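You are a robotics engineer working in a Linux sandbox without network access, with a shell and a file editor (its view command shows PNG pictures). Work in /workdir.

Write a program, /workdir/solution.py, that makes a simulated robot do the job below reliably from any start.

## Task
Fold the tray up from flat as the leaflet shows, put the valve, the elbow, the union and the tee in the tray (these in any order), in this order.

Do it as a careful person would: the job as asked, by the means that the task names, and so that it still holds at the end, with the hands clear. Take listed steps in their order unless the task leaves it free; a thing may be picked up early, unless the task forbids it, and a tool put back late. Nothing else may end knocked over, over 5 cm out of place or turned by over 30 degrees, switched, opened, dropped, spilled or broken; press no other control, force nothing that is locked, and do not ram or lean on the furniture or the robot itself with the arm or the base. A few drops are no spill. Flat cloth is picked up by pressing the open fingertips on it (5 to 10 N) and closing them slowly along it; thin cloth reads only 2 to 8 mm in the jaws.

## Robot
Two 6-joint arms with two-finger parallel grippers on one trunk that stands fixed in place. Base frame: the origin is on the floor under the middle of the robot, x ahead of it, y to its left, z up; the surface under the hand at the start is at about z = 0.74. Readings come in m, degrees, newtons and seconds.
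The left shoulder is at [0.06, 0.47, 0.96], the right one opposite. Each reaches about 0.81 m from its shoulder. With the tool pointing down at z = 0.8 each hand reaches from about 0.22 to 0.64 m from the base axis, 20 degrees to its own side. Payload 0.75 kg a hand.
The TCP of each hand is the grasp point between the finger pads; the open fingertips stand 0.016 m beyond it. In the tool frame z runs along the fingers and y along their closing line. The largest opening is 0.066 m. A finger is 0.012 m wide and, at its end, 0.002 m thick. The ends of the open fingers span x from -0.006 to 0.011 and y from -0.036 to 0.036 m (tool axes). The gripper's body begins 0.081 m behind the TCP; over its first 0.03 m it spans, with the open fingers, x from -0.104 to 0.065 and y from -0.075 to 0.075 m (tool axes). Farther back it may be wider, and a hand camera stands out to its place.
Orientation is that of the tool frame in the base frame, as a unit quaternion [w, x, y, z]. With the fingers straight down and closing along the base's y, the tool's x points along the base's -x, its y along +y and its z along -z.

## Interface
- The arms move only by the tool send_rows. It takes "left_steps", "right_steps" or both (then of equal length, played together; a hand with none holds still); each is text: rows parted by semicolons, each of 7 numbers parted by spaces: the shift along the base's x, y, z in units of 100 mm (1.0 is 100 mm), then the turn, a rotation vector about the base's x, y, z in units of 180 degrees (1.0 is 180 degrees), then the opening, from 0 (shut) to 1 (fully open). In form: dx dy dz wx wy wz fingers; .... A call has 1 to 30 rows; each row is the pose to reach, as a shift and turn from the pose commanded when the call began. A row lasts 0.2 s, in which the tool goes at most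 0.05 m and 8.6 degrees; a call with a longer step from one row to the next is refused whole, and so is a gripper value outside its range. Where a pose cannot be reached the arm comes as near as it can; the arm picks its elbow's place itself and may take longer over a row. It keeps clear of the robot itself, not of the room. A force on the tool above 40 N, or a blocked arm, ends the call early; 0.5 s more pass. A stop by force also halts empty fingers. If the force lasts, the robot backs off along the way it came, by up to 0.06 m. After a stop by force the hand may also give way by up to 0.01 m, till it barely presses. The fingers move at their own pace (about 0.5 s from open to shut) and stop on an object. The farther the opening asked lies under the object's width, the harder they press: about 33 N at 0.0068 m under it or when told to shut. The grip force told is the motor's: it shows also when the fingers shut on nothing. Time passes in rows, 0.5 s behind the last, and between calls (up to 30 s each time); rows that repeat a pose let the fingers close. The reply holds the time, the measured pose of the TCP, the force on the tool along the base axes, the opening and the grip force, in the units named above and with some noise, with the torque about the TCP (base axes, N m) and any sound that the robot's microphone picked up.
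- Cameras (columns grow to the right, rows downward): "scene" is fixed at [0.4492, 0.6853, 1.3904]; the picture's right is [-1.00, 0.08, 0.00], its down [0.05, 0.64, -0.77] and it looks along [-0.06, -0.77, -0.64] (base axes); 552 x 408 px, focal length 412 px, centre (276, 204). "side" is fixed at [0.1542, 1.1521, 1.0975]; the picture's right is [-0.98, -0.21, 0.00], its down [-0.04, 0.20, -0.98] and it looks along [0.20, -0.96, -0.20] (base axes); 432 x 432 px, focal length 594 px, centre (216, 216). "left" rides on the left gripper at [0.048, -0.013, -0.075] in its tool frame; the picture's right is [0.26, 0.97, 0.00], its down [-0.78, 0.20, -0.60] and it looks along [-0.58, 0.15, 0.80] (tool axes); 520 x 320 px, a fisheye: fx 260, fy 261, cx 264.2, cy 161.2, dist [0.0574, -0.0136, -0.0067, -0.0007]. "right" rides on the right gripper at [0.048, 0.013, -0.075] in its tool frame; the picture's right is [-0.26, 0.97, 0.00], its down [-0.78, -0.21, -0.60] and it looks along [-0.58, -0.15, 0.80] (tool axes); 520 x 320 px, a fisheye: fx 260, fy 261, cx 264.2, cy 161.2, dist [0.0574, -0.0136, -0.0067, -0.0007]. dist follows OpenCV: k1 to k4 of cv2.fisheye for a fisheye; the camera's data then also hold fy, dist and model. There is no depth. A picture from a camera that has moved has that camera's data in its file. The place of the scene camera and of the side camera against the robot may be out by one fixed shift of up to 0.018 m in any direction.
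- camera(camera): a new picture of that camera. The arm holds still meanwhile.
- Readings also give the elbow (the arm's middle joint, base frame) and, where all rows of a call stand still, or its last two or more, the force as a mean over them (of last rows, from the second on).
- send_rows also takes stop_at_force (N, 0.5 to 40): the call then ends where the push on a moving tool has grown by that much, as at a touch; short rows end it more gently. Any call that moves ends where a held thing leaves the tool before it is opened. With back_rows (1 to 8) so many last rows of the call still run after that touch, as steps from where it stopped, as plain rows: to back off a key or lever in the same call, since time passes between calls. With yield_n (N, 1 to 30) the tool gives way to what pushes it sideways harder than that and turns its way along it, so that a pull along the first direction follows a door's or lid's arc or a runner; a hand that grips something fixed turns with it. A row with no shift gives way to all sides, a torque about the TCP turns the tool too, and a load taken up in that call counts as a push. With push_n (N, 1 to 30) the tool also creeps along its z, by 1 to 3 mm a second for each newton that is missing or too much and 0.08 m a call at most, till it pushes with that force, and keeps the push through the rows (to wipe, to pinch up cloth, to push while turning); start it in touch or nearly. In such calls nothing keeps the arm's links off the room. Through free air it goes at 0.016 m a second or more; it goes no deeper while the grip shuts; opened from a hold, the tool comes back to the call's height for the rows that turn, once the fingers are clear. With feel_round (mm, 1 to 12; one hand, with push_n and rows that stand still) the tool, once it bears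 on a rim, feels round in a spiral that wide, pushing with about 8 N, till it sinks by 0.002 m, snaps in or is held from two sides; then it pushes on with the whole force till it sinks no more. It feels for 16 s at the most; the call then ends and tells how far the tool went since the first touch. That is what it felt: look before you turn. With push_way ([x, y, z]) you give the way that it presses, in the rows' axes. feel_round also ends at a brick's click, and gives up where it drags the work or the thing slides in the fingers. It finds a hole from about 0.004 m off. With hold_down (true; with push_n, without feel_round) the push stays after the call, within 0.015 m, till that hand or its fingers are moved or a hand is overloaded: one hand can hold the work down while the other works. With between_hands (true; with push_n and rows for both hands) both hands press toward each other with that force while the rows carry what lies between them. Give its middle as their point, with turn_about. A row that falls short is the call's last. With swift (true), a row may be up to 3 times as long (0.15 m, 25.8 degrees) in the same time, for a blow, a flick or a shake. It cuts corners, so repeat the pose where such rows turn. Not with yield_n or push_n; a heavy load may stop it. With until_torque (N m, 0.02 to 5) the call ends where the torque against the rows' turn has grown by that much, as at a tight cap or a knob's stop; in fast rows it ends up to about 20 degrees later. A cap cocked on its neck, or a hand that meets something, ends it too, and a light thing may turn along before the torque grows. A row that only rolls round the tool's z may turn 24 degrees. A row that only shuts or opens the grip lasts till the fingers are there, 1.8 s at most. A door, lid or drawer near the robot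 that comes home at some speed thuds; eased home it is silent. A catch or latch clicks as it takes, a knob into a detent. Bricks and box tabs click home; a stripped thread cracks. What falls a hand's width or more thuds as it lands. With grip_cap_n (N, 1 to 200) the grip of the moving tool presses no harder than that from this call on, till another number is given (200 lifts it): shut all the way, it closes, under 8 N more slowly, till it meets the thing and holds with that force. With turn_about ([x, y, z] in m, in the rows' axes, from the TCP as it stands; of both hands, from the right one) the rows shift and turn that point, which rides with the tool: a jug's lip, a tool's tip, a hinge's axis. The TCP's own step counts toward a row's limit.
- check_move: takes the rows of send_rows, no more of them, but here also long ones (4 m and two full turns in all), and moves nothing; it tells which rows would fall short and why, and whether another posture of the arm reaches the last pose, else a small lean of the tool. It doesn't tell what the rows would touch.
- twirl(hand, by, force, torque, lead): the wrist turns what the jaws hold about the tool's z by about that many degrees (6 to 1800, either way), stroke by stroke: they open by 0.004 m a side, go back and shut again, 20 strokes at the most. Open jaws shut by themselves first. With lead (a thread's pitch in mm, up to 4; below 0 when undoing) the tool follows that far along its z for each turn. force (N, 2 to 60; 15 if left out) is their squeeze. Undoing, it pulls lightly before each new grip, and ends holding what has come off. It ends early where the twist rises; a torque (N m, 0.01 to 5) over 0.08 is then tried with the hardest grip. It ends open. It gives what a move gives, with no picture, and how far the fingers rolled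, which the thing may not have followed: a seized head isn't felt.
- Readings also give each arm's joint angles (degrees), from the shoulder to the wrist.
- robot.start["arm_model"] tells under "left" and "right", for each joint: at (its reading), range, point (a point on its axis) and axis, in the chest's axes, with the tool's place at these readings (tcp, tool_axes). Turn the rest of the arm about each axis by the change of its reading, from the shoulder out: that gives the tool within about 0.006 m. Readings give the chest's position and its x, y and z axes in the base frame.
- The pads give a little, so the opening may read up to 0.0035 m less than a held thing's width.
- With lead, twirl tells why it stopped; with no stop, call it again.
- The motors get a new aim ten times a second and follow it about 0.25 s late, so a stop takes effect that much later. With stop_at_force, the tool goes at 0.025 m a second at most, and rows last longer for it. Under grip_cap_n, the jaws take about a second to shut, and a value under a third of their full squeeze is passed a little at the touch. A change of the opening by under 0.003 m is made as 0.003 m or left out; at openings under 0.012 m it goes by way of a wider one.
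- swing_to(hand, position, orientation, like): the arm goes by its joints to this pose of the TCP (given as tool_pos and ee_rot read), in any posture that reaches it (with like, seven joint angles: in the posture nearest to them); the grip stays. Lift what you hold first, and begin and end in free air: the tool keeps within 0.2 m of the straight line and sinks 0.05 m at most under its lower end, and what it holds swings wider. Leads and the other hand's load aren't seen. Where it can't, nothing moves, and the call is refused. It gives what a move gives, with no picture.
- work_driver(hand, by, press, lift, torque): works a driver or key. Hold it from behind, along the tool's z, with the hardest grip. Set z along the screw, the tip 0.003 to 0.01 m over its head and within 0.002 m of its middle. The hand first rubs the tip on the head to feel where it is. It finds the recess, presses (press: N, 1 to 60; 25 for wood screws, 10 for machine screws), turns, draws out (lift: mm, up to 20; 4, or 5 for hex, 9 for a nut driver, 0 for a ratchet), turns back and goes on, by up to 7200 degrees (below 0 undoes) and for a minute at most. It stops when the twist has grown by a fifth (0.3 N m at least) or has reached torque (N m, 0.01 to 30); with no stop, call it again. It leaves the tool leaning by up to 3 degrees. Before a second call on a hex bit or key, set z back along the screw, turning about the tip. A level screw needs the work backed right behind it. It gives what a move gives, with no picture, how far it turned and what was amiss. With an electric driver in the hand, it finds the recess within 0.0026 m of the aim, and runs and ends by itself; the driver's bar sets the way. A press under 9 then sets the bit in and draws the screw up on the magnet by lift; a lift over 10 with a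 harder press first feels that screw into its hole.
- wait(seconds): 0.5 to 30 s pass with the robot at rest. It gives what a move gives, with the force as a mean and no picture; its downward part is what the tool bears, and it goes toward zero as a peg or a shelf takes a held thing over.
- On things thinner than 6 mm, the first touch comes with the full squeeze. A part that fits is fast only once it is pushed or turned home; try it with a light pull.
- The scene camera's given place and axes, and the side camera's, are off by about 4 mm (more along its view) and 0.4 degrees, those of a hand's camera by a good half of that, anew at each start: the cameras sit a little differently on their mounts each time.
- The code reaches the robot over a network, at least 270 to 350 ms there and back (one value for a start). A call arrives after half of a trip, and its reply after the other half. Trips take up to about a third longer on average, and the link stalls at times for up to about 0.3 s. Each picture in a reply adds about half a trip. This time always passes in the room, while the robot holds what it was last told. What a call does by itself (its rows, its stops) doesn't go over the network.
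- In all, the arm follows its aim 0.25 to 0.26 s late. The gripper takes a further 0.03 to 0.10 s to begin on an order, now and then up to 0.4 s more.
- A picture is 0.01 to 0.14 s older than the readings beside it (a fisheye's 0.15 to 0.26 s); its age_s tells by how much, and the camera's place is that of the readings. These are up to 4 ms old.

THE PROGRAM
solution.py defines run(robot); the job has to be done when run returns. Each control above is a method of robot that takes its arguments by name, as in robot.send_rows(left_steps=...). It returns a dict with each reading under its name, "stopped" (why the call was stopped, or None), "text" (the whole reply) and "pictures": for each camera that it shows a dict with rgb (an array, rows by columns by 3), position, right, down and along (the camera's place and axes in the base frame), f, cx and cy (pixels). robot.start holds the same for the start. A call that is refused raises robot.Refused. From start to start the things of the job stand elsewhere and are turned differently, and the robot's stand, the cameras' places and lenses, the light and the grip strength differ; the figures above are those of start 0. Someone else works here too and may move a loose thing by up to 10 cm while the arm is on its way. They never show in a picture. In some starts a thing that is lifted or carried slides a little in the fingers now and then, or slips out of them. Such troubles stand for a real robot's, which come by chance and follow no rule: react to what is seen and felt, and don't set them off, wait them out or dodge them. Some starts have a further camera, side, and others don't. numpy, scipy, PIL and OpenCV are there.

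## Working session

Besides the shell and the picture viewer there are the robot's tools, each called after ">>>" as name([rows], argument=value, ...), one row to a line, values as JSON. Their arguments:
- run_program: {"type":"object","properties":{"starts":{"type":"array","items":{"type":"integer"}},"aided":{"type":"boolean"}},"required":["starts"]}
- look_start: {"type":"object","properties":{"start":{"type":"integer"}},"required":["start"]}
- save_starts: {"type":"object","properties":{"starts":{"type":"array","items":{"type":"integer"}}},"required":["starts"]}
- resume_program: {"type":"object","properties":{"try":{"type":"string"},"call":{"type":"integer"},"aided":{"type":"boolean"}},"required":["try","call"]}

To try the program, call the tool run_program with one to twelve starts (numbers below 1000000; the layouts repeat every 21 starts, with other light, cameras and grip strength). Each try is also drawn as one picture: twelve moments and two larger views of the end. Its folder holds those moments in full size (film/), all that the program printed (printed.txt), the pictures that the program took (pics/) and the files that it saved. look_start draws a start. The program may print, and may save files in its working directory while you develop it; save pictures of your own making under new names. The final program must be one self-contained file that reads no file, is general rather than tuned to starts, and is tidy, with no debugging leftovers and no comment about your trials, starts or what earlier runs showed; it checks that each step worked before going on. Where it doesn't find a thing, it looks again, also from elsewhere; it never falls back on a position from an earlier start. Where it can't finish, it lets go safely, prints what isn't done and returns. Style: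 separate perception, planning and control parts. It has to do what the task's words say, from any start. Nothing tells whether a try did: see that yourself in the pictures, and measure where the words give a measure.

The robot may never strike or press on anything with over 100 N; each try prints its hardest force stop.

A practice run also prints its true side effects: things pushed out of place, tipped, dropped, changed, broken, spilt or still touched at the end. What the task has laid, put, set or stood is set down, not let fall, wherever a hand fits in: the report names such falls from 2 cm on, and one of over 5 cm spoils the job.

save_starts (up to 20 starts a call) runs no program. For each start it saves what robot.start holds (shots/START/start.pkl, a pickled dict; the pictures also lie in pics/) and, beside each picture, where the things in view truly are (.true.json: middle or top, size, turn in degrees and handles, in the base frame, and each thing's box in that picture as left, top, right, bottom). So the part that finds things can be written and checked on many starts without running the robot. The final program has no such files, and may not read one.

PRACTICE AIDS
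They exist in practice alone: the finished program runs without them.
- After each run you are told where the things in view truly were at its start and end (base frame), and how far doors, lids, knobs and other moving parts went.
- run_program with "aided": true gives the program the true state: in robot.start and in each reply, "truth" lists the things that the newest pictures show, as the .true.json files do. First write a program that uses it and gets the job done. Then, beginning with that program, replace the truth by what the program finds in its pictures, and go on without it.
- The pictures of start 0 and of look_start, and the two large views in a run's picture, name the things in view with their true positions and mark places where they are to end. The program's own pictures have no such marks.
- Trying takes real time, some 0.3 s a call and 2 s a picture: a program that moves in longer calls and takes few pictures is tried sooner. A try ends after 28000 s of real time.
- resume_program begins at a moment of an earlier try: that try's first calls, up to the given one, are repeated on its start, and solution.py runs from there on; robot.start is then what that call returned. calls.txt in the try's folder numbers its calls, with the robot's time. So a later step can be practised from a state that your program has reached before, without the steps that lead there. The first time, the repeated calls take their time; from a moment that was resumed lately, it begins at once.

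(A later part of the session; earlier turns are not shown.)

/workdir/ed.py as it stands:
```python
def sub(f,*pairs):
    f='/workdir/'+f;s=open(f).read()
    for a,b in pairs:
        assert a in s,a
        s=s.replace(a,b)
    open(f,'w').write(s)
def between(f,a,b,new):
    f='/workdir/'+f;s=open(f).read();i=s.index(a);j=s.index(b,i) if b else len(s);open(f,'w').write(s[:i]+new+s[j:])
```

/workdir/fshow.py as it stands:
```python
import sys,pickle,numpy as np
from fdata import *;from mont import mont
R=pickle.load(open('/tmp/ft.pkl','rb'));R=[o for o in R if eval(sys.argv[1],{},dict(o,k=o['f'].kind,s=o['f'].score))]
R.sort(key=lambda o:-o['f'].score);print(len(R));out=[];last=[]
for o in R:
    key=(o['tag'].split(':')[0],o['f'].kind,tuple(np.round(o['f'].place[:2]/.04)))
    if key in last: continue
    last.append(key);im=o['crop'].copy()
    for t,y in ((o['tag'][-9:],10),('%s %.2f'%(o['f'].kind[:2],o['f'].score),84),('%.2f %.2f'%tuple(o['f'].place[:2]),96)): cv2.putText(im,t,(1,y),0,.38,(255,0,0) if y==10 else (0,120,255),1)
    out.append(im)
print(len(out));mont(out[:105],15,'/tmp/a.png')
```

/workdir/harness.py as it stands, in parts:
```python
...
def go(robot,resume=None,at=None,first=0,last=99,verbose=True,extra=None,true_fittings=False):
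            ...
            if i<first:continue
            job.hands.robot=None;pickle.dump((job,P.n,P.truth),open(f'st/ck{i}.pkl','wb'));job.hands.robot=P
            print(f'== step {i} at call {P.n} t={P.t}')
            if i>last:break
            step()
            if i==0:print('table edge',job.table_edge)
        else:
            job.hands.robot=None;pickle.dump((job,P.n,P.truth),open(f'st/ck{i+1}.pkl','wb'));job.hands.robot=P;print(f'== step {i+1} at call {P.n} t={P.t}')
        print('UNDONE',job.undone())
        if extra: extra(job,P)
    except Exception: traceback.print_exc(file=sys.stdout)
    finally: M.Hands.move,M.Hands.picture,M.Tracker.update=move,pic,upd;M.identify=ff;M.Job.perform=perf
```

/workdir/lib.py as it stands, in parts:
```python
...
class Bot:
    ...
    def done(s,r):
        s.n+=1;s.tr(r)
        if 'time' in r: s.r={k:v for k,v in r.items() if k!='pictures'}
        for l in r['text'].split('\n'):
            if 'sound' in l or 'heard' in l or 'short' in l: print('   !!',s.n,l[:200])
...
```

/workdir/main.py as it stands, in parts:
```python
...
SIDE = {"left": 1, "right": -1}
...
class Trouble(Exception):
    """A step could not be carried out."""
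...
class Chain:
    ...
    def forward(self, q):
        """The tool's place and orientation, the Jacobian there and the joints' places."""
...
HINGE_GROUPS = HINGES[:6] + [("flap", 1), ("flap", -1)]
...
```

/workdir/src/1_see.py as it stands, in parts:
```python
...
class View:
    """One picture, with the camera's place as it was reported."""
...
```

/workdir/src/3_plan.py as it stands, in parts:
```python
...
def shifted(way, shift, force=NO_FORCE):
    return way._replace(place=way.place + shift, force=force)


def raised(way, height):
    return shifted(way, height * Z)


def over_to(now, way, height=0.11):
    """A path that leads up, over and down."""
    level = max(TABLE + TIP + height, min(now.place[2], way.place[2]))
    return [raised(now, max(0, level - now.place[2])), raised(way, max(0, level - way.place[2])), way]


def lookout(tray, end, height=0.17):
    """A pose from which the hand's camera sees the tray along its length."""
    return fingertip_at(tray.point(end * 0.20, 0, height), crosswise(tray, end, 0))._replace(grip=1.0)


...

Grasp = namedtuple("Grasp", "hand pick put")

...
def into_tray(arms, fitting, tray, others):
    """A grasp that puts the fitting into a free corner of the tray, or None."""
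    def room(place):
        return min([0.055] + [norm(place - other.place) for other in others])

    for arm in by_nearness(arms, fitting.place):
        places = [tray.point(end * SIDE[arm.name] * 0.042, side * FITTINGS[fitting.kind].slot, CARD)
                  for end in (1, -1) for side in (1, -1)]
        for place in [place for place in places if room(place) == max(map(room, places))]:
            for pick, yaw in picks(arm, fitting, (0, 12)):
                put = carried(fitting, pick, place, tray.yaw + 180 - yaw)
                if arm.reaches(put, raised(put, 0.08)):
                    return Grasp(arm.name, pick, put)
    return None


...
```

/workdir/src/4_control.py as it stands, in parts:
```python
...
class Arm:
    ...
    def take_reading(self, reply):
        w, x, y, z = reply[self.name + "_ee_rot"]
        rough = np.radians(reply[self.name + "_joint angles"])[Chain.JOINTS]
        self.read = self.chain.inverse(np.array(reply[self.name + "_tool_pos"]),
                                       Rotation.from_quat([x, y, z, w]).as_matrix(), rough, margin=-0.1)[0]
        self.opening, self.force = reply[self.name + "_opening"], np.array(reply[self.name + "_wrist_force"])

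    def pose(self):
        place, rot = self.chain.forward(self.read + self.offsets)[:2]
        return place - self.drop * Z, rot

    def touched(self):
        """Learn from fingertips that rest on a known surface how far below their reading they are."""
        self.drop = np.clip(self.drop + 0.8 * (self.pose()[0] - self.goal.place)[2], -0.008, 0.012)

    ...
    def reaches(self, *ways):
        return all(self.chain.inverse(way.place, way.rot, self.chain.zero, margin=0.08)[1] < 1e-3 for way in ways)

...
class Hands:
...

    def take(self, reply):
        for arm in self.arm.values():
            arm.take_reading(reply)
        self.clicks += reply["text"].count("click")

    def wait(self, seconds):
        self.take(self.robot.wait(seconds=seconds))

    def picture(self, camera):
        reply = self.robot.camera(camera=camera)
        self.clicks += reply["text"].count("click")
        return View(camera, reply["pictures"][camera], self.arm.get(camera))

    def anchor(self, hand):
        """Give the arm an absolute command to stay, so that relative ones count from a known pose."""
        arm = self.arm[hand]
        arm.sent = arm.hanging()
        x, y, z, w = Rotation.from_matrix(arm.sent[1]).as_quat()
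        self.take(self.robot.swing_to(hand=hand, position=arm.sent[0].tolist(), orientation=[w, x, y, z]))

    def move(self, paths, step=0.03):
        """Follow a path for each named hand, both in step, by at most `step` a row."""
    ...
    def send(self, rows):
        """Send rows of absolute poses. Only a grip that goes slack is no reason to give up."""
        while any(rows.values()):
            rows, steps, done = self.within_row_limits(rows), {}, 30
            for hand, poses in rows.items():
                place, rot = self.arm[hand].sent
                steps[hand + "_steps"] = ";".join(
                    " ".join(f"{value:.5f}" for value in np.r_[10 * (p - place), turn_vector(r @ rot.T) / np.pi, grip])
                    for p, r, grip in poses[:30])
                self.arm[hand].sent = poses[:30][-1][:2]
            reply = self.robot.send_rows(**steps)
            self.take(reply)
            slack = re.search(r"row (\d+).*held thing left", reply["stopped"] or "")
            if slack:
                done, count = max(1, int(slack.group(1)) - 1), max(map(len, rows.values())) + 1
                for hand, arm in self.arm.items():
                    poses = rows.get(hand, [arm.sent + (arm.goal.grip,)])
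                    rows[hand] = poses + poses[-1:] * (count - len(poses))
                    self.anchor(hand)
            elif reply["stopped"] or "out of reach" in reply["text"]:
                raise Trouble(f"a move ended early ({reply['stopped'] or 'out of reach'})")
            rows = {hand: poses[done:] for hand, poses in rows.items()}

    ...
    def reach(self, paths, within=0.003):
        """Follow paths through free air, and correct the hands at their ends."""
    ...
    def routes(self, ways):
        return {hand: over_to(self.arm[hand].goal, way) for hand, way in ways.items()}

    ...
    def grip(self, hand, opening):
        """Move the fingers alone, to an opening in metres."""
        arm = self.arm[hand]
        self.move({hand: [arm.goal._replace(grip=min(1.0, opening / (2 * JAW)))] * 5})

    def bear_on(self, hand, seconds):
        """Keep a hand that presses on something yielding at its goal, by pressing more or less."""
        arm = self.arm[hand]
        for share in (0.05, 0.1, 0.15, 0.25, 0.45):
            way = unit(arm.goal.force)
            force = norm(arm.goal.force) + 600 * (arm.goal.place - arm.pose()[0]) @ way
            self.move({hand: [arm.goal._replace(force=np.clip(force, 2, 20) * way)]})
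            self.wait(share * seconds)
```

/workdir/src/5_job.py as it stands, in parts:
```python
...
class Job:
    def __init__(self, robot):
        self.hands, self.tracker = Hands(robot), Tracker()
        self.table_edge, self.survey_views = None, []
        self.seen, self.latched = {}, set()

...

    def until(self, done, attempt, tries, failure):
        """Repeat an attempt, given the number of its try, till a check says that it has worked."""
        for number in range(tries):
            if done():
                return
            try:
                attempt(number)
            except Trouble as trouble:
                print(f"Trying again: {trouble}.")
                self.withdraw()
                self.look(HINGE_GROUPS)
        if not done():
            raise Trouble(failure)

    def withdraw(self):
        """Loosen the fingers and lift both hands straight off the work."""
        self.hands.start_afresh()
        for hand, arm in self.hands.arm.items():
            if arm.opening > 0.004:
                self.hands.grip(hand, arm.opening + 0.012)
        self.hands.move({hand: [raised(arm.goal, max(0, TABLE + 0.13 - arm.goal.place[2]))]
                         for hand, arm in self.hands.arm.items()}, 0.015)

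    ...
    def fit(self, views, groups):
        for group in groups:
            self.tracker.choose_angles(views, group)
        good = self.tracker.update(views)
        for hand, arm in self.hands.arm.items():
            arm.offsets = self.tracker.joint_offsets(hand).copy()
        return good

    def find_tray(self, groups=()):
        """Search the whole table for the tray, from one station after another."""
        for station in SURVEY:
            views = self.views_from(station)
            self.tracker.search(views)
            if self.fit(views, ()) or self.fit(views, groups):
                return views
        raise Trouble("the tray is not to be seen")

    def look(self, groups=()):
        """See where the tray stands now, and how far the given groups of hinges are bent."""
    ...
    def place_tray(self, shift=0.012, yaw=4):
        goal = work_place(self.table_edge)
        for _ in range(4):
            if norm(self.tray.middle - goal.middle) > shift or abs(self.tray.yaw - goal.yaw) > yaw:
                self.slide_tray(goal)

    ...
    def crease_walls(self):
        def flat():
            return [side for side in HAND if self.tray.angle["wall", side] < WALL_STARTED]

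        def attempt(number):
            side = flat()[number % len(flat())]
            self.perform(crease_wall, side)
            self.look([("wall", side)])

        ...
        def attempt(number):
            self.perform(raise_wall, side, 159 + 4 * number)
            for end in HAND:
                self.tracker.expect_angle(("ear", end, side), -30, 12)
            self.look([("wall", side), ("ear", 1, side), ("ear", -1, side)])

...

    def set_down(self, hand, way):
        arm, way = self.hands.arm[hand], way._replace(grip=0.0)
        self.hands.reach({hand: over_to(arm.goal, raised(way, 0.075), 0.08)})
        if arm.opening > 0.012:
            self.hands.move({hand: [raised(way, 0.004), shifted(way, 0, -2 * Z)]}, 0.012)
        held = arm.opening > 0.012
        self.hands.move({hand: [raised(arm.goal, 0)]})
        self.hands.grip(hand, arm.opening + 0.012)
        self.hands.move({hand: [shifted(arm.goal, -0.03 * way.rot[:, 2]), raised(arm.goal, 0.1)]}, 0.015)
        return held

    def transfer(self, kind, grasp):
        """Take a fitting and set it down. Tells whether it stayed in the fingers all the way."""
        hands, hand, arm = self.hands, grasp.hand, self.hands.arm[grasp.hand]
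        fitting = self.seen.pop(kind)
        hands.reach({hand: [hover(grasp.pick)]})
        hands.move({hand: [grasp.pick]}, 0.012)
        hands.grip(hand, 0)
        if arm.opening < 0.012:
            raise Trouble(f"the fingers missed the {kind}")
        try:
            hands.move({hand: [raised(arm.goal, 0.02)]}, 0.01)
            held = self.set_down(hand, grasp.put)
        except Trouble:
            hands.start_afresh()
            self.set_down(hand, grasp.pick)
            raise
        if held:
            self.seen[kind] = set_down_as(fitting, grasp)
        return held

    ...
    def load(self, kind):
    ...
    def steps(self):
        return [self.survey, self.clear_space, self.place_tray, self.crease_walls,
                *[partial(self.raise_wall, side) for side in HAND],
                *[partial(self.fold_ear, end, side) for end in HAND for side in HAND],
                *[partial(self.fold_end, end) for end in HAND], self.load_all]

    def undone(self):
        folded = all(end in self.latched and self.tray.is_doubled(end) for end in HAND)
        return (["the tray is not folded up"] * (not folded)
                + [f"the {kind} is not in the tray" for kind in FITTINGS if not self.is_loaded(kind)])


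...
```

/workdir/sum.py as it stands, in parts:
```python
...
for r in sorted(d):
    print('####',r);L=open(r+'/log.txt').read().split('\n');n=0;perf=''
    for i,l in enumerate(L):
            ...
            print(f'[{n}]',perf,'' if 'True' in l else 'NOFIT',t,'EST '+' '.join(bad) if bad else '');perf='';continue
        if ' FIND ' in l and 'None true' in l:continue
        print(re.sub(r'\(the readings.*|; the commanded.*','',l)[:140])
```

```bash
cd /workdir
python3 sum.py 054 | sed 's/ W .*R [-0-9 ]*//; s/ ([-0-9 ]*) err//g' | cut -c1-150; python3 sum.py 054_start62 15 32
```

```text
#### /workdir/runs/054_start42
[6]    (347 -10 -12.0)
[14] FIND union 0.90 1/0; tee 0.80 3/0; valve 0.72 2/1; elbow 0.46 4/-4;
[14] FIND union 0.90 1/0; tee 0.80 3/0; valve 0.72 2/1; elbow 0.46 4/-4;
table edge 0.22000000000000008
[18] FIND valve 0.80 2/1;
[30] FIND union 0.96 4/0;
[47]    (403 7 8.0)
[53]    (407 4 14.0)
UNDONE ['the tray is not folded up', 'the valve is not in the tray', 'the union is not in the tray', 'the elbow is not in the tray', 'the te

#### /workdir/runs/054_start44
[6]    (385 141 -13.9)
[14] FIND union 0.91 3/0; tee 0.86 3/-1; valve 0.65 4/7; elbow 0.61 6/-5;
[14] FIND union 0.91 3/0; tee 0.86 3/-1; valve 0.65 4/7; elbow 0.61 6/-5;
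table edge 0.2280000000000001
[17] FIND valve 0.77 4/-5;
[30] FIND union 0.90 23/0;
[33] FIND union 0.80 5/0;
[36] FIND union 0.78 5/0;
[49] FIND elbow 0.91 4/-2;
[61] FIND tee 0.92 2/-1;
[79]    (403 16 9.0)
[86]    (408 3 13.0)
UNDONE ['the tray is not folded up', 'the valve is not in the tray', 'the union is not in the tray', 'the elbow is not in the tray', 'the te

#### /workdir/runs/054_start46
[6]    (412 150 -14.5)EST y=160
[14] FIND tee 0.82 9/0; elbow 0.79 8/-1; valve 0.65 6/1; union 0.64 13/0;
[14] FIND tee 0.82 9/0; elbow 0.79 8/-1; valve 0.65 6/1; union 0.64 13/0;
table edge 0.2240000000000001
[17] FIND union 0.96 3/0;
Trying again: the fingers missed the union.
[26]    (412 150 -14.0)EST y=158
[30] FIND union 0.60 12/0;
[30] FIND union 0.60 12/0;
[33] FIND union 0.96 4/0;
[45] FIND tee 0.94 7/0;
[62]    (408 5 10.0)
[70]    (409 -2 14.0)
UNDONE ['the tray is not folded up', 'the valve is not in the tray', 'the union is not in the tray', 'the elbow is not in the tray', 'the te

#### /workdir/runs/054_start47
[6]    (438 24 -20.4)
[14] FIND union 0.91 3/0; valve 0.56 1/-1; tee 0.45 1/0; elbow 0.43 4/-3;
[14] FIND union 0.91 3/0; valve 0.56 1/-1; tee 0.45 1/0; elbow 0.43 4/-3;
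table edge 0.2240000000000001
[18] FIND elbow 0.89 4/0;
[30] FIND tee 0.91 5/-3;
[48]    (419 10 4.0)
[54]    (414 5 11.0)
[60]    (408 1 13.0)
UNDONE ['the tray is not folded up', 'the valve is not in the tray', 'the union is not in the tray', 'the elbow is not in the tray', 'the te

#### /workdir/runs/054_start50
[6]    (496 -22 1.7)
[14] FIND union 0.88 4/0; tee 0.83 2/-1; valve 0.72 2/1; elbow 0.19 2/0;
[18] FIND union 0.88 4/0; tee 0.83 2/-1; valve 0.72 2/1; elbow 0.56 2/0;
[18] FIND union 0.88 4/0; tee 0.83 2/-1; valve 0.72 2/1; elbow 0.56 2/0;
table edge 0.27200000000000013
[22] FIND elbow 0.90 0/-3;
[38] FIND tee 0.87 6/-1;
[54]    (433 1 11.0)
[60]    (425 4 14.0)
UNDONE ['the tray is not folded up', 'the valve is not in the tray', 'the union is not in the tray', 'the elbow is not in the tray', 'the te

#### /workdir/runs/054_start53
[6]    (471 -43 -16.8)
[14] FIND union 0.92 1/0; tee 0.82 5/1; valve 0.80 1/3; elbow 0.75 6/3;
[14] FIND union 0.92 1/0; tee 0.82 5/1; valve 0.80 1/3; elbow 0.75 6/3;
table edge 0.3280000000000002
[17] FIND valve 0.82 2/0;
[30] FIND union 0.75 5/0;
[47]    (442 0 6.0)
[53]    (437 3 12.0)
UNDONE ['the tray is not folded up', 'the valve is not in the tray', 'the union is not in the tray', 'the elbow is not in the tray', 'the te

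#### /workdir/runs/054_start56
[6]    (513 -35 5.1)
[14] FIND union 0.90 5/0; elbow 0.72 6/0; tee 0.34 4/0; valve 0.29 9/7;
[18] FIND union 0.91 5/0; elbow 0.72 6/0; tee 0.34 4/0; valve 0.29 9/7;
[22] FIND union 0.91 5/0; elbow 0.72 6/0; tee 0.38 4/0; valve 0.29 9/7;
[26] FIND union 0.91 5/0; elbow 0.72 6/0; tee 0.38 4/0; valve 0.29 9/7;
[30] FIND union 0.91 5/0; elbow 0.72 6/0; tee 0.38 4/0; valve 0.31 11/7;
[34] FIND union 0.91 5/0; elbow 0.82 7/0; tee 0.38 4/0; valve 0.31 11/7;
table edge 0.2240000000000001
[37] FIND valve 0.82 10/1;
[49] FIND union 0.82 4/0;
[62] FIND tee 0.92 8/0;
[79]    (410 5 12.0)
UNDONE ['the tray is not folded up', 'the valve is not in the tray', 'the union is not in the tray', 'the elbow is not in the tray', 'the te

#### /workdir/runs/054_start57
[6]    (412 31 -12.0)EST y=42
[14] FIND tee 0.85 9/1; union 0.79 9/0; elbow 0.75 11/-1; valve 0.66 10/-2;
[14] FIND tee 0.85 9/1; union 0.79 9/0; elbow 0.75 11/-1; valve 0.66 10/-2;
table edge 0.17600000000000005
[18] FIND union 0.44 15/0;
[21] FIND union 0.65 15/0;
[34] FIND elbow 0.90 15/-1;
[46] FIND tee 0.91 12/1;
[61]    (408 2 6.0)EST y=10
[68]    (406 -5 13.0)EST y=2
UNDONE ['the tray is not folded up', 'the valve is not in the tray', 'the union is not in the tray', 'the elbow is not in the tray', 'the te

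#### /workdir/runs/054_start58
[6]    (483 57 9.2)
[14] FIND union 0.91 1/0; elbow 0.84 5/0; tee 0.83 6/1; valve 0.77 5/-2;
[14] FIND union 0.91 1/0; elbow 0.84 5/0; tee 0.83 6/1; valve 0.77 5/-2;
table edge 0.2240000000000001
[17] FIND valve 0.80 9/-2;
[33] FIND union 0.96 11/0;
[45] FIND elbow 0.90 4/-3;
[59] FIND tee 0.94 4/1;
[75]    (413 9 14.0)
UNDONE ['the tray is not folded up', 'the valve is not in the tray', 'the union is not in the tray', 'the elbow is not in the tray', 'the te

#### /workdir/runs/054_start62
[6]    (417 -125 -28.1)
[14] FIND union 0.91 6/0; tee 0.86 4/-1; elbow 0.80 5/-2; valve 0.71 7/-2;
[14] FIND union 0.91 6/0; tee 0.86 4/-1; elbow 0.80 5/-2; valve 0.71 7/-2;
table edge 0.2280000000000001
[17] FIND union 0.59 6/0;
   !! 23 stopped in row 7 (left hand): the force on the tool passed its limit at 54 N 
   !! 28 stopped in row 7 (left hand): the force on the tool passed its limit at 51 N 
Trying again: a move ended early (stopped in row 7 (left hand): the force on the tool passed its limit at 51 N 
Traceback (most recent call last):
  File "/workdir/main.py", line 1486, in transfer
    held = self.set_down(hand, grasp.put)
  File "/workdir/main.py", line 1468, in set_down
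    self.hands.move({hand: [raised(way, 0.004), shifted(way, 0, -2 * Z)]}, 0.012)
    ~~~~~~~~~~~~~~~^^^^^^^^^^^^^^^^^^^^^^^^^^^^^^^^^^^^^^^^^^^^^^^^^^^^^^^^^^^^^^
  File "/workdir/harness.py", line 57, in move2
    try: move(self,paths,*a,**kw)
         ~~~~^^^^^^^^^^^^^^^^^^^^
  File "/workdir/main.py", line 1179, in move
    self.send(rows)
    ~~~~~~~~~^^^^^^
  File "/workdir/main.py", line 1201, in send
    raise Trouble(f"a move ended early ({reply['stopped'] or 'out of reach'})")
main.Trouble: a move ended early (stopped in row 7 (left hand): the force on the tool passed its limit at 54 N 

During handling of the above exception, another exception occurred:

Traceback (most recent call last):
  File "/workdir/main.py", line 1282, in until
    attempt(number)
    ~~~~~~~^^^^^^^^
  File "/workdir/main.py", line 1508, in <lambda>
    self.until(lambda: not hindering(), lambda _: self.move_aside(hindering()[0]), 10, "a fitting stays in the way")
                                                  ~~~~~~~~~~~~~~~^^^^^^^^^^^^^^^^
  File "/workdir/main.py", line 1501, in move_aside
    self.transfer(kind, self.approach(kind, plan))
    ~~~~~~~~~~~~~^^^^^^^^^^^^^^^^^^^^^^^^^^^^^^^^^
  File "/workdir/main.py", line 1489, in transfer
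    self.set_down(hand, grasp.pick)
    ~~~~~~~~~~~~~^^^^^^^^^^^^^^^^^^
  File "/workdir/main.py", line 1468, in set_down
    self.hands.move({hand: [raised(way, 0.004), shifted(way, 0, -2 * Z)]}, 0.012)
    ~~~~~~~~~~~~~~~^^^^^^^^^^^^^^^^^^^^^^^^^^^^^^^^^^^^^^^^^^^^^^^^^^^^^^^^^^^^^^
  File "/workdir/harness.py", line 57, in move2
    try: move(self,paths,*a,**kw)
         ~~~~^^^^^^^^^^^^^^^^^^^^
  File "/workdir/main.py", line 1179, in move
    self.send(rows)
    ~~~~~~~~~^^^^^^
  File "/workdir/main.py", line 1201, in send
    raise Trouble(f"a move ended early ({reply['stopped'] or 'out of reach'})")
main.Trouble: a move ended early (stopped in row 7 (left hand): the force on the tool passed its limit at 51 N 

During handling of the above exception, another exception occurred:

Traceback (most recent call last):
  File "/workdir/harness.py", line 93, in go
    step()
    ~~~~^^
  File "/workdir/main.py", line 1508, in clear_space
    self.until(lambda: not hindering(), lambda _: self.move_aside(hindering()[0]), 10, "a fitting stays in the way")
    ~~~~~~~~~~^^^^^^^^^^^^^^^^^^^^^^^^^^^^^^^^^^^^^^^^^^^^^^^^^^^^^^^^^^^^^^^^^^^^^^^^^^^^^^^^^^^^^^^^^^^^^^^^^^^^^^
  File "/workdir/main.py", line 1286, in until
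    self.look(HINGE_GROUPS)
    ~~~~~~~~~^^^^^^^^^^^^^^
  File "/workdir/main.py", line 1332, in look
    self.hands.move(self.hands.routes({hand: lookout(self.tray, end, height) for hand, end in SIDE.items()}))
    ~~~~~~~~~~~~~~~^^^^^^^^^^^^^^^^^^^^^^^^^^^^^^^^^^^^^^^^^^^^^^^^^^^^^^^^^^^^^^^^^^^^^^^^^^^^^^^^^^^^^^^^^^
  File "/workdir/harness.py", line 57, in move2
    try: move(self,paths,*a,**kw)
         ~~~~^^^^^^^^^^^^^^^^^^^^
  File "/workdir/main.py", line 1177, in move
    rows[hand] += [arm.command(way) + (way.grip,) for way in ways]
                   ~~~~~~~~~~~^^^^^
  File "/workdir/main.py", line 1112, in command
    raise Trouble(f"the {self.name} hand cannot reach {np.round(way.place, 2)}")
main.Trouble: the left hand cannot reach [0.51 0.05 0.93]

#### /workdir/runs/054_start62
[15] r e=[ 0 -1 -1]/0.4 d2 (417 -125 -28.1) W 0 0 E 0 0? 0 0 L 0? 0? 0? R 0 0 0 ro=0
[16] l e=[-1 -2 -1]/0.3 d2 (417 -125 -28.1) W 0 0 E 0? 0 0 0? L 0 0 0 R 0 0 0 lo=66
[17] FIND union 0.59 (308 218) err 6/0;
[18] l e=[-1 -2 -1]/0.4 d2 (417 -125 -28.1) W 0 0 E 0? 0 0 0? L 0 0 0 R 0 0 0 lo=66
[19] l e=[-1 -2 -1]/0.4 d2 (417 -125 -28.1) W 0 0 E 0? 0 0 0? L 0 0 0 R 0 0 0 lo=66
[20] l e=[-1 -2 -2]/0.5 d2 (417 -125 -28.1) W 0 0 E 0? 0 0 0? L 0 0 0 R 0 0 0 lo=43
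[21] l e=[-2 -1  1]/0.5 d2 (417 -125 -28.1) W 0 0 E 0? 0 0 0? L 0 0 0 R 0 0 0 lo=43
[22] l e=[ 0 -1  0]/0.3 d2 (417 -125 -28.1) W 0 0? E 0? 0 0 0 L 0 0 0 R 0 0 0 lo=33
   !! 23 stopped in row 7 (left hand): the force on the tool passed its limit at 54 N (the readings are from after the stop); the commanded pose is now the measured one
[23] l e=[ 0 -1 15]/0.2 d2 F=[ 0 -1  4] (417 -125 -28.1) W 0 0? E 0? 0 0 0 L 0 0 0 R 0 0 0 lo=31
[26] l e=[ 0 -1 -3]/0.7 d2 (417 -125 -28.1) W 0 0 E 0? 0 0 0? L 0 0 0 R 0 0 0 lo=31
[27] l e=[-2  1  1]/0.8 d2 (417 -125 -28.1) W 0 0 E 0? 0 0 0? L 0 0 0 R 0 0 0 lo=31
   !! 28 stopped in row 7 (left hand): the force on the tool passed its limit at 51 N (the readings are from after the stop); the commanded pose is now the measured one
[28] l e=[-1 -2 16]/0.7 d2 F=[0 0 1] (417 -125 -28.1) W 0 0 E 0? 0 0 0? L 0 0 0 R 0 0 0 lo=31
Trying again: a move ended early (stopped in row 7 (left hand): the force on the tool passed its limit at 51 N (the readings are from after the stop); the commanded pose 
[31] l e=[1 0 0]/0.4 d2 (417 -125 -28.1) W 0 0 E 0? 0 0 0? L 0 0 0 R 0 0 0 lo=43
[32] l e=[0 1 2]/0.5 d2 r e=[0 0 0]/0.0 d2 (417 -125 -28.1) W 0 0 E 0? 0 0 0? L 0 0 0 R 0 0 0 lo=43 ro=0
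[32] l e=[0 1 2]/0.5 d2 r e=[0 0 0]/0.0 d2 (417 -125 -28.1) W 0 0 E 0? 0 0 0? L 0 0 0 R 0 0 0 lo=43 ro=0
Traceback (most recent call last):
  File "/workdir/main.py", line 1486, in transfer
    held = self.set_down(hand, grasp.put)
  File "/workdir/main.py", line 1468, in set_down
    self.hands.move({hand: [raised(way, 0.004), shifted(way, 0, -2 * Z)]}, 0.012)
    ~~~~~~~~~~~~~~~^^^^^^^^^^^^^^^^^^^^^^^^^^^^^^^^^^^^^^^^^^^^^^^^^^^^^^^^^^^^^^
  File "/workdir/harness.py", line 57, in move2
    try: move(self,paths,*a,**kw)
         ~~~~^^^^^^^^^^^^^^^^^^^^
  File "/workdir/main.py", line 1179, in move
    self.send(rows)
    ~~~~~~~~~^^^^^^
  File "/workdir/main.py", line 1201, in send
    raise Trouble(f"a move ended early ({reply['stopped'] or 'out of reach'})")
main.Trouble: a move ended early (stopped in row 7 (left hand): the force on the tool passed its limit at 54 N (the readings are from after the stop); the commanded pose 

During handling of the above exception, another exception occurred:

Traceback (most recent call last):
  File "/workdir/main.py", line 1282, in until
    attempt(number)
    ~~~~~~~^^^^^^^^
  File "/workdir/main.py", line 1508, in <lambda>
    self.until(lambda: not hindering(), lambda _: self.move_aside(hindering()[0]), 10, "a fitting stays in the way")
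                                                  ~~~~~~~~~~~~~~~^^^^^^^^^^^^^^^^
  File "/workdir/main.py", line 1501, in move_aside
    self.transfer(kind, self.approach(kind, plan))
    ~~~~~~~~~~~~~^^^^^^^^^^^^^^^^^^^^^^^^^^^^^^^^^
  File "/workdir/main.py", line 1489, in transfer
    self.set_down(hand, grasp.pick)
    ~~~~~~~~~~~~~^^^^^^^^^^^^^^^^^^
  File "/workdir/main.py", line 1468, in set_down
    self.hands.move({hand: [raised(way, 0.004), shifted(way, 0, -2 * Z)]}, 0.012)
    ~~~~~~~~~~~~~~~^^^^^^^^^^^^^^^^^^^^^^^^^^^^^^^^^^^^^^^^^^^^^^^^^^^^^^^^^^^^^^
  File "/workdir/harness.py", line 57, in move2
    try: move(self,paths,*a,**kw)
         ~~~~^^^^^^^^^^^^^^^^^^^^
  File "/workdir/main.py", line 1179, in move
    self.send(rows)
    ~~~~~~~~~^^^^^^
  File "/workdir/main.py", line 1201, in send
    raise Trouble(f"a move ended early ({reply['stopped'] or 'out of reach'})")
main.Trouble: a move ended early (stopped in row 7 (left hand): the force on the tool passed its limit at 51 N (the readings are from after the stop); the commanded pose 

During handling of the above exception, another exception occurred:

Traceback (most recent call last):
  File "/workdir/harness.py", line 93, in go
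    step()
    ~~~~^^
  File "/workdir/main.py", line 1508, in clear_space
    self.until(lambda: not hindering(), lambda _: self.move_aside(hindering()[0]), 10, "a fitting stays in the way")
    ~~~~~~~~~~^^^^^^^^^^^^^^^^^^^^^^^^^^^^^^^^^^^^^^^^^^^^^^^^^^^^^^^^^^^^^^^^^^^^^^^^^^^^^^^^^^^^^^^^^^^^^^^^^^^^^^
  File "/workdir/main.py", line 1286, in until
    self.look(HINGE_GROUPS)
    ~~~~~~~~~^^^^^^^^^^^^^^
  File "/workdir/main.py", line 1332, in look
    self.hands.move(self.hands.routes({hand: lookout(self.tray, end, height) for hand, end in SIDE.items()}))
    ~~~~~~~~~~~~~~~^^^^^^^^^^^^^^^^^^^^^^^^^^^^^^^^^^^^^^^^^^^^^^^^^^^^^^^^^^^^^^^^^^^^^^^^^^^^^^^^^^^^^^^^^^
  File "/workdir/harness.py", line 57, in move2
    try: move(self,paths,*a,**kw)
         ~~~~^^^^^^^^^^^^^^^^^^^^
  File "/workdir/main.py", line 1177, in move
    rows[hand] += [arm.command(way) + (way.grip,) for way in ways]
                   ~~~~~~~~~~~^^^^^
  File "/workdir/main.py", line 1112, in command
    raise Trouble(f"the {self.name} hand cannot reach {np.round(way.place, 2)}")
main.Trouble: the left hand cannot reach [0.51 0.05 0.93]
```

```bash
cd /workdir; python3 - <<'E'
from ed import *
sub('src/4_control.py',('''    def take(self, reply):
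        for arm in self.arm.values():
            arm.take_reading(reply)
        self.clicks += reply["text"].count("click")

    def wait(self, seconds):
        self.take(self.robot.wait(seconds=seconds))

    def picture(self, camera):
        reply = self.robot.camera(camera=camera)
        self.clicks += reply["text"].count("click")
        return View(camera, reply["pictures"][camera], self.arm.get(camera))
''','''    def call(self, control, **arguments):
        try:
            reply = control(**arguments)
        except self.robot.Refused as refusal:
            raise Trouble(f"a call was refused ({refusal})") from refusal
        self.clicks += reply["text"].count("click")
        for arm in self.arm.values():
            if arm.name + "_tool_pos" in reply:
                arm.take_reading(reply)
        return reply

    def wait(self, seconds):
        self.call(self.robot.wait, seconds=seconds)

    def picture(self, camera):
        return View(camera, self.call(self.robot.camera, camera=camera)["pictures"][camera], self.arm.get(camera))
'''),
('''        self.take(self.robot.swing_to(hand=hand, position=arm.sent[0].tolist(), orientation=[w, x, y, z]))
''','''        try:
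            self.call(self.robot.swing_to, hand=hand, position=arm.sent[0].tolist(), orientation=[w, x, y, z])
        except Trouble:
            arm.sent = arm.chain.forward(arm.read)[:2]
'''),
('''            reply = self.robot.send_rows(**steps)
            self.take(reply)
''','''            reply = self.call(self.robot.send_rows, **steps)
'''),
('''    def bear_on(''','''    def lower(self, hand, way):
        """Lower a held thing by short steps till it stands, for it may have slid down in the fingers."""
        arm = self.arm[hand]
        for height in np.arange(0.03, -0.011, -0.005):
            if not arm.is_holding():
                return
            level, force = arm.pose()[0][2], arm.force[2]
            self.move({hand: [raised(way, height)]}, 0.012)
            if level - arm.pose()[0][2] < 0.0025 and arm.force[2] > force + 2:
                break
        self.move({hand: [raised(way, arm.pose()[0][2] - way.place[2] - 0.001)]})

    def bear_on('''),
('''    def touched(self):''','''    def is_holding(self):
        return self.opening > 0.012

    def touched(self):'''))
between('src/5_job.py','    def until(','    def withdraw(','''    def until(self, done, attempt, tries, failure):
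        """Repeat an attempt, given the number of its try, till a check says that it has worked."""
        for number in range(tries + 1):
            try:
                if self.upset:
                    self.withdraw()
                    self.look(HINGE_GROUPS)
                    self.upset = False
                if done():
                    return
                if number < tries:
                    attempt(number)
            except Trouble as trouble:
                print(f"Setback: {trouble}.")
                self.upset = True
        raise Trouble(failure)

''')
between('src/5_job.py','    def set_down(','    def transfer(','''    def set_down(self, hand, way):
        arm, way = self.hands.arm[hand], way._replace(grip=0.0)
        self.hands.reach({hand: over_to(arm.goal, raised(way, CARRY), CARRY)})
        self.hands.lower(hand, way)
        held = arm.is_holding()
        self.hands.grip(hand, arm.opening + 0.012)
        self.hands.move({hand: [shifted(arm.goal, -0.03 * way.rot[:, 2]), raised(arm.goal, CARRY)]}, 0.015)
        return held

''')
sub('src/5_job.py',("self.seen, self.latched = {}, set()","self.seen, self.latched, self.upset = {}, set(), False"),
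("            if self.fit(views, ()) or self.fit(views, groups):\n","            good = self.fit(views, ())\n            if self.fit(views, groups) if groups else good:\n"),
('''            self.hands.move(self.hands.routes({hand: lookout(self.tray, end, height) for hand, end in SIDE.items()}))
''','''            ways = {hand: lookout(self.tray, end, height) for hand, end in SIDE.items()}
            if not all(self.hands.arm[hand].reaches(way) for hand, way in ways.items()):
                return self.find_tray(groups)
            self.hands.move(self.hands.routes(ways))
'''),
("        if arm.opening < 0.012:\n            raise Trouble(f\"the fingers missed","        if not arm.is_holding():\n            raise Trouble(f\"the fingers missed"),
("            side = flat()[number % len(flat())]\n","            if len(flat()) == 2:\n                self.place_tray()\n            side = flat()[number % len(flat())]\n"),
("self.clear_space, self.place_tray, self.crease_walls","self.clear_space, self.crease_walls"))
sub('src/3_plan.py',('Grasp = namedtuple','CARRY = 0.095\nGrasp = namedtuple'),("if arm.reaches(put, raised(put, 0.08)):\n                    return Grasp(arm.name, pick, put)\n    return None","if arm.reaches(put, raised(put, CARRY)):\n                    return Grasp(arm.name, pick, put)\n    return None"),("raised(put, 0.08)","raised(put, CARRY)"))
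sub('harness.py',("    except Exception: traceback.print_exc(file=sys.stdout)","    except M.Trouble as e: print('GIVEUP',e)\n    except Exception: print('CRASH',*traceback.format_exc().split('\\n')[-8:],sep='\\n')"),("print('UNDONE',job.undone())","print('UNDONE',len(job.undone()))"))
sub('sum.py',("        if ' FIND ' in l and 'None true' in l:continue\n","        if ' FIND ' in l:\n            l=re.sub(r' \\([-0-9 ]*\\) err','',l)\n            if l==prev:continue\n            prev=l\n"),("n=0;perf=''","n=0;perf='';prev=''"))
E
python3 - <<'E'
import pickle
d=open('/workdir/runs/054_start44/log.txt').read().split('\n')
print('\n'.join(l[:60] for l in d if l.startswith(('[28','[29','[30','[31','[32','[33'))))
for n in (14,17,30,33):
    print(n,pickle.load(open(f'/workdir/runs/054_start44/st/pic{n}.pkl','rb'))['truth']['union']['centre'])
E
sh dev.sh ""
```

```text
[28] r e=[2 2 1]/0.3 d2 (385 141 -13.9) W 0 0 E 0 0 0? 0? L 
[29] l e=[-1 -1  1]/0.4 d2 (385 141 -13.9) W 0 0 E 0 0 0? 0 
[30] FIND union 0.90 (342 388) err 23/0;
[31] r e=[2 2 1]/0.3 d2 (385 141 -13.9) W 0 0 E 0 0 0? 0 L 0
[32] l e=[-1 -1  2]/0.6 d2 (385 141 -13.9) W 0 0 E 0 0 0? 0 
[33] FIND union 0.80 (338 368) err 5/0;
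14 [0.361, 0.439, 0.761]
17 [0.361, 0.439, 0.761]
30 [0.333, 0.367, 0.761]
33 [0.333, 0.367, 0.761]
```

>>> run_program(starts=[62,44], aided=true)

```text
start 62: the program ran to its end; ended at 167 s after 113 calls; force stops 0; side effects: none; picture: runs/055_start62/film.png
truly, at the start (base frame, m): tray middle [0.417, -0.125, 0.741], turned -118.0 degrees; valve middle [0.681, 0.194, 0.763], turned 83.0 degrees; tray inside top [0.42, -0.127, 0.743], turned -118.0 degrees; elbow middle [0.367, -0.497, 0.752], turned -118.0 degrees; union middle [0.302, 0.216, 0.761], turned 16.0 degrees; tee middle [0.447, -0.361, 0.752], turned -20.0 degrees; tray left front ear middle [0.393, 0.042, 0.741], turned to 0.0 degrees (shut 90.0, open 0.0); tray right back ear middle [0.441, -0.293, 0.741], turned to 0.0 degrees (shut 90.0, open 0.0); tray right wall top middle [0.337, -0.275, 0.741], turned to 0.0 degrees (shut 90.0, open 0.0); tray right outer wall middle [0.353, -0.247, 0.741], turned to 0.0 degrees (shut 90.0, open 0.0); tray right inner wall middle [0.323, -0.304, 0.741], turned to 0.0 degrees (shut 90.0, open 0.0); tray front wall middle [0.328, -0.078, 0.741], turned to 0.0 degrees (shut 90.0, open 0.0); tray left outer wall middle [0.481, -0.004, 0.741], turned to 0.0 degrees (shut 90.0, open 0.0); tray left wall top middle [0.496, 0.025, 0.741], turned to 0.0 degrees (shut 90.0, open 0.0); tray left inner wall middle [0.511, 0.053, 0.741], turned to 0.0 degrees (shut 90.0, open 0.0); tray back wall middle [0.506, -0.172, 0.741], turned to 0.0 degrees (shut 90.0, open 0.0)
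truly, at the end (base frame, m): tray middle [0.417, -0.125, 0.741], turned -118.0 degrees; valve middle [0.681, 0.194, 0.763], turned 83.0 degrees; tray inside top [0.42, -0.127, 0.743], turned -118.0 degrees; elbow middle [0.367, -0.497, 0.752], turned -118.0 degrees; union middle [0.297, 0.344, 0.761], turned 10.0 degrees; tee middle [0.447, -0.361, 0.752], turned -20.0 degrees; tray right outer wall middle [0.353, -0.247, 0.741], turned to 0.0 degrees (shut 90.0, open 0.0); tray right back ear middle [0.441, -0.293, 0.741], turned to 0.0 degrees (shut 90.0, open 0.0); tray right wall top middle [0.337, -0.275, 0.741], turned to 0.0 degrees (shut 90.0, open 0.0); tray right inner wall middle [0.323, -0.304, 0.741], turned to 0.0 degrees (shut 90.0, open 0.0); tray back wall middle [0.506, -0.172, 0.741], turned to 0.0 degrees (shut 90.0, open 0.0); tray right front ear middle [0.265, -0.2, 0.741], turned to 0.0 degrees (shut 90.0, open 0.0); tray front wall middle [0.328, -0.078, 0.741], turned to 0.0 degrees (shut 90.0, open 0.0); tray left front ear middle [0.393, 0.042, 0.741], turned to 0.0 degrees (shut 90.0, open 0.0); tray left inner wall middle [0.511, 0.053, 0.741], turned to 0.0 degrees (shut 90.0, open 0.0); tray left wall top middle [0.496, 0.025, 0.741], turned to 0.0 degrees (shut 90.0, open 0.0)
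truly, parts that move: tray left front ear turns from 90 (shut) to 0 (open) degrees: 0 at the start, 0 to 0 on the way, 0 at the end; tray right back ear turns from 90 (shut) to 0 (open) degrees: 0 at the start, 0 to 0 on the way, 0 at the end; tray right wall top turns from 90 (shut) to 0 (open) degrees: 0 at the start, 0 to 0 on the way, 0 at the end; tray right outer wall turns from 90 (shut) to 0 (open) degrees: 0 at the start, 0 to 0 on the way, 0 at the end; tray right inner wall turns from 90 (shut) to 0 (open) degrees: 0 at the start, 0 to 0 on the way, 0 at the end; tray front wall turns from 90 (shut) to 0 (open) degrees: 0 at the start, 0 to 0 on the way, 0 at the end; tray left outer wall turns from 90 (shut) to 0 (open) degrees: 0 at the start, 0 to 0 on the way, 0 at the end; tray left wall top turns from 90 (shut) to 0 (open) degrees: 0 at the start, 0 to 0 on the way, 0 at the end

start 44: the program ran to its end; ended at 986 s after 413 calls; force stops 0; side effects: none; picture: runs/055_start44/film.png
truly, at the start (base frame, m): tray middle [0.385, 0.141, 0.741], turned -104.0 degrees; valve middle [0.298, 0.373, 0.763], turned 86.0 degrees; tray inside top [0.389, 0.14, 0.743], turned -104.0 degrees; elbow middle [0.528, -0.099, 0.752], turned -163.0 degrees; union middle [0.361, 0.439, 0.761], turned 0.0 degrees; tee middle [0.4, -0.206, 0.752], turned -149.0 degrees; tray right front ear middle [0.256, 0.031, 0.741], turned to 0.0 degrees (shut 90.0, open 0.0); tray right wall top middle [0.345, -0.024, 0.741], turned to 0.0 degrees (shut 90.0, open 0.0); tray right outer wall middle [0.353, 0.007, 0.741], turned to 0.0 degrees (shut 90.0, open 0.0); tray right inner wall middle [0.338, -0.055, 0.741], turned to 0.0 degrees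 (shut 90.0, open 0.0); tray left inner wall middle [0.433, 0.337, 0.741], turned to 0.0 degrees (shut 90.0, open 0.0); tray left wall top middle [0.425, 0.306, 0.741], turned to 0.0 degrees (shut 90.0, open 0.0); tray left outer wall middle [0.418, 0.275, 0.741], turned to 0.0 degrees (shut 90.0, open 0.0); tray front wall middle [0.287, 0.165, 0.741], turned to 0.0 degrees (shut 90.0, open 0.0); tray right back ear middle [0.449, -0.016, 0.741], turned to 0.0 degrees (shut 90.0, open 0.0); tray left front ear middle [0.321, 0.298, 0.741], turned to 0.0 degrees (shut 90.0, open 0.0)
truly, at the end (base frame, m): tray middle [0.416, 0.007, 0.741], turned -75.0 degrees; valve middle [0.439, 0.059, 0.766], turned 15.0 degrees; tray inside top [0.42, 0.008, 0.743], turned -75.0 degrees; elbow middle [0.46, -0.027, 0.755], turned -164.0 degrees; union middle [0.373, 0.037, 0.764], turned 15.0 degrees; tee middle [0.4, -0.043, 0.755], turned -166.0 degrees; tray left wall top middle [0.389, 0.108, 0.8], turned to 80.3 degrees (shut 90.0, open 0.0); tray right wall top middle [0.443, -0.095, 0.8], turned to 80.8 degrees (shut 90.0, open 0.0); tray left outer wall middle [0.389, 0.112, 0.771], turned to 89.6 degrees (shut 90.0, open 0.0); tray right outer wall middle [0.444, -0.098, 0.771], turned to 89.6 degrees (shut 90.0, open 0.0); tray left inner wall middle [0.39, 0.105, 0.772], turned to 98.8 degrees (shut 90.0, open 0.0); tray right inner wall middle [0.442, -0.091, 0.772], turned to 98.4 degrees (shut 90.0, open 0.0); tray left back ear middle [0.428, 0.118, 0.77], turned to 89.6 degrees (shut 90.0, open 0.0); tray right back ear middle [0.481, -0.085, 0.77], turned to 89.6 degrees (shut 90.0, open 0.0); tray right front ear middle [0.405, -0.105, 0.77], turned to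 89.6 degrees (shut 90.0, open 0.0); tray left front ear middle [0.351, 0.098, 0.77], turned to 89.6 degrees (shut 90.0, open 0.0)
truly, parts that move: tray right front ear turns from 90 (shut) to 0 (open) degrees: 0 at the start, -74.5 to 139.3 on the way, 89.6 at the end; tray right wall top turns from 90 (shut) to 0 (open) degrees: 0 at the start, 0 to 99.8 on the way, 80.8 at the end; tray right outer wall turns from 90 (shut) to 0 (open) degrees: 0 at the start, 0 to 90.4 on the way, 89.6 at the end; tray right inner wall turns from 90 (shut) to 0 (open) degrees: 0 at the start, -2.5 to 108.1 on the way, 98.4 at the end; tray left inner wall turns from 90 (shut) to 0 (open) degrees: 0 at the start, -5.4 to 109.2 on the way, 98.8 at the end; tray left wall top turns from 90 (shut) to 0 (open) degrees: 0 at the start, 0 to 98.4 on the way, 80.3 at the end; tray left outer wall turns from 90 (shut) to 0 (open) degrees: 0 at the start, 0 to 90.4 on the way, 89.6 at the end; tray front wall turns from 90 (shut) to 0 (open) degrees: 0 at the start, 0 to 159.9 on the way, 89.3 at the end
```

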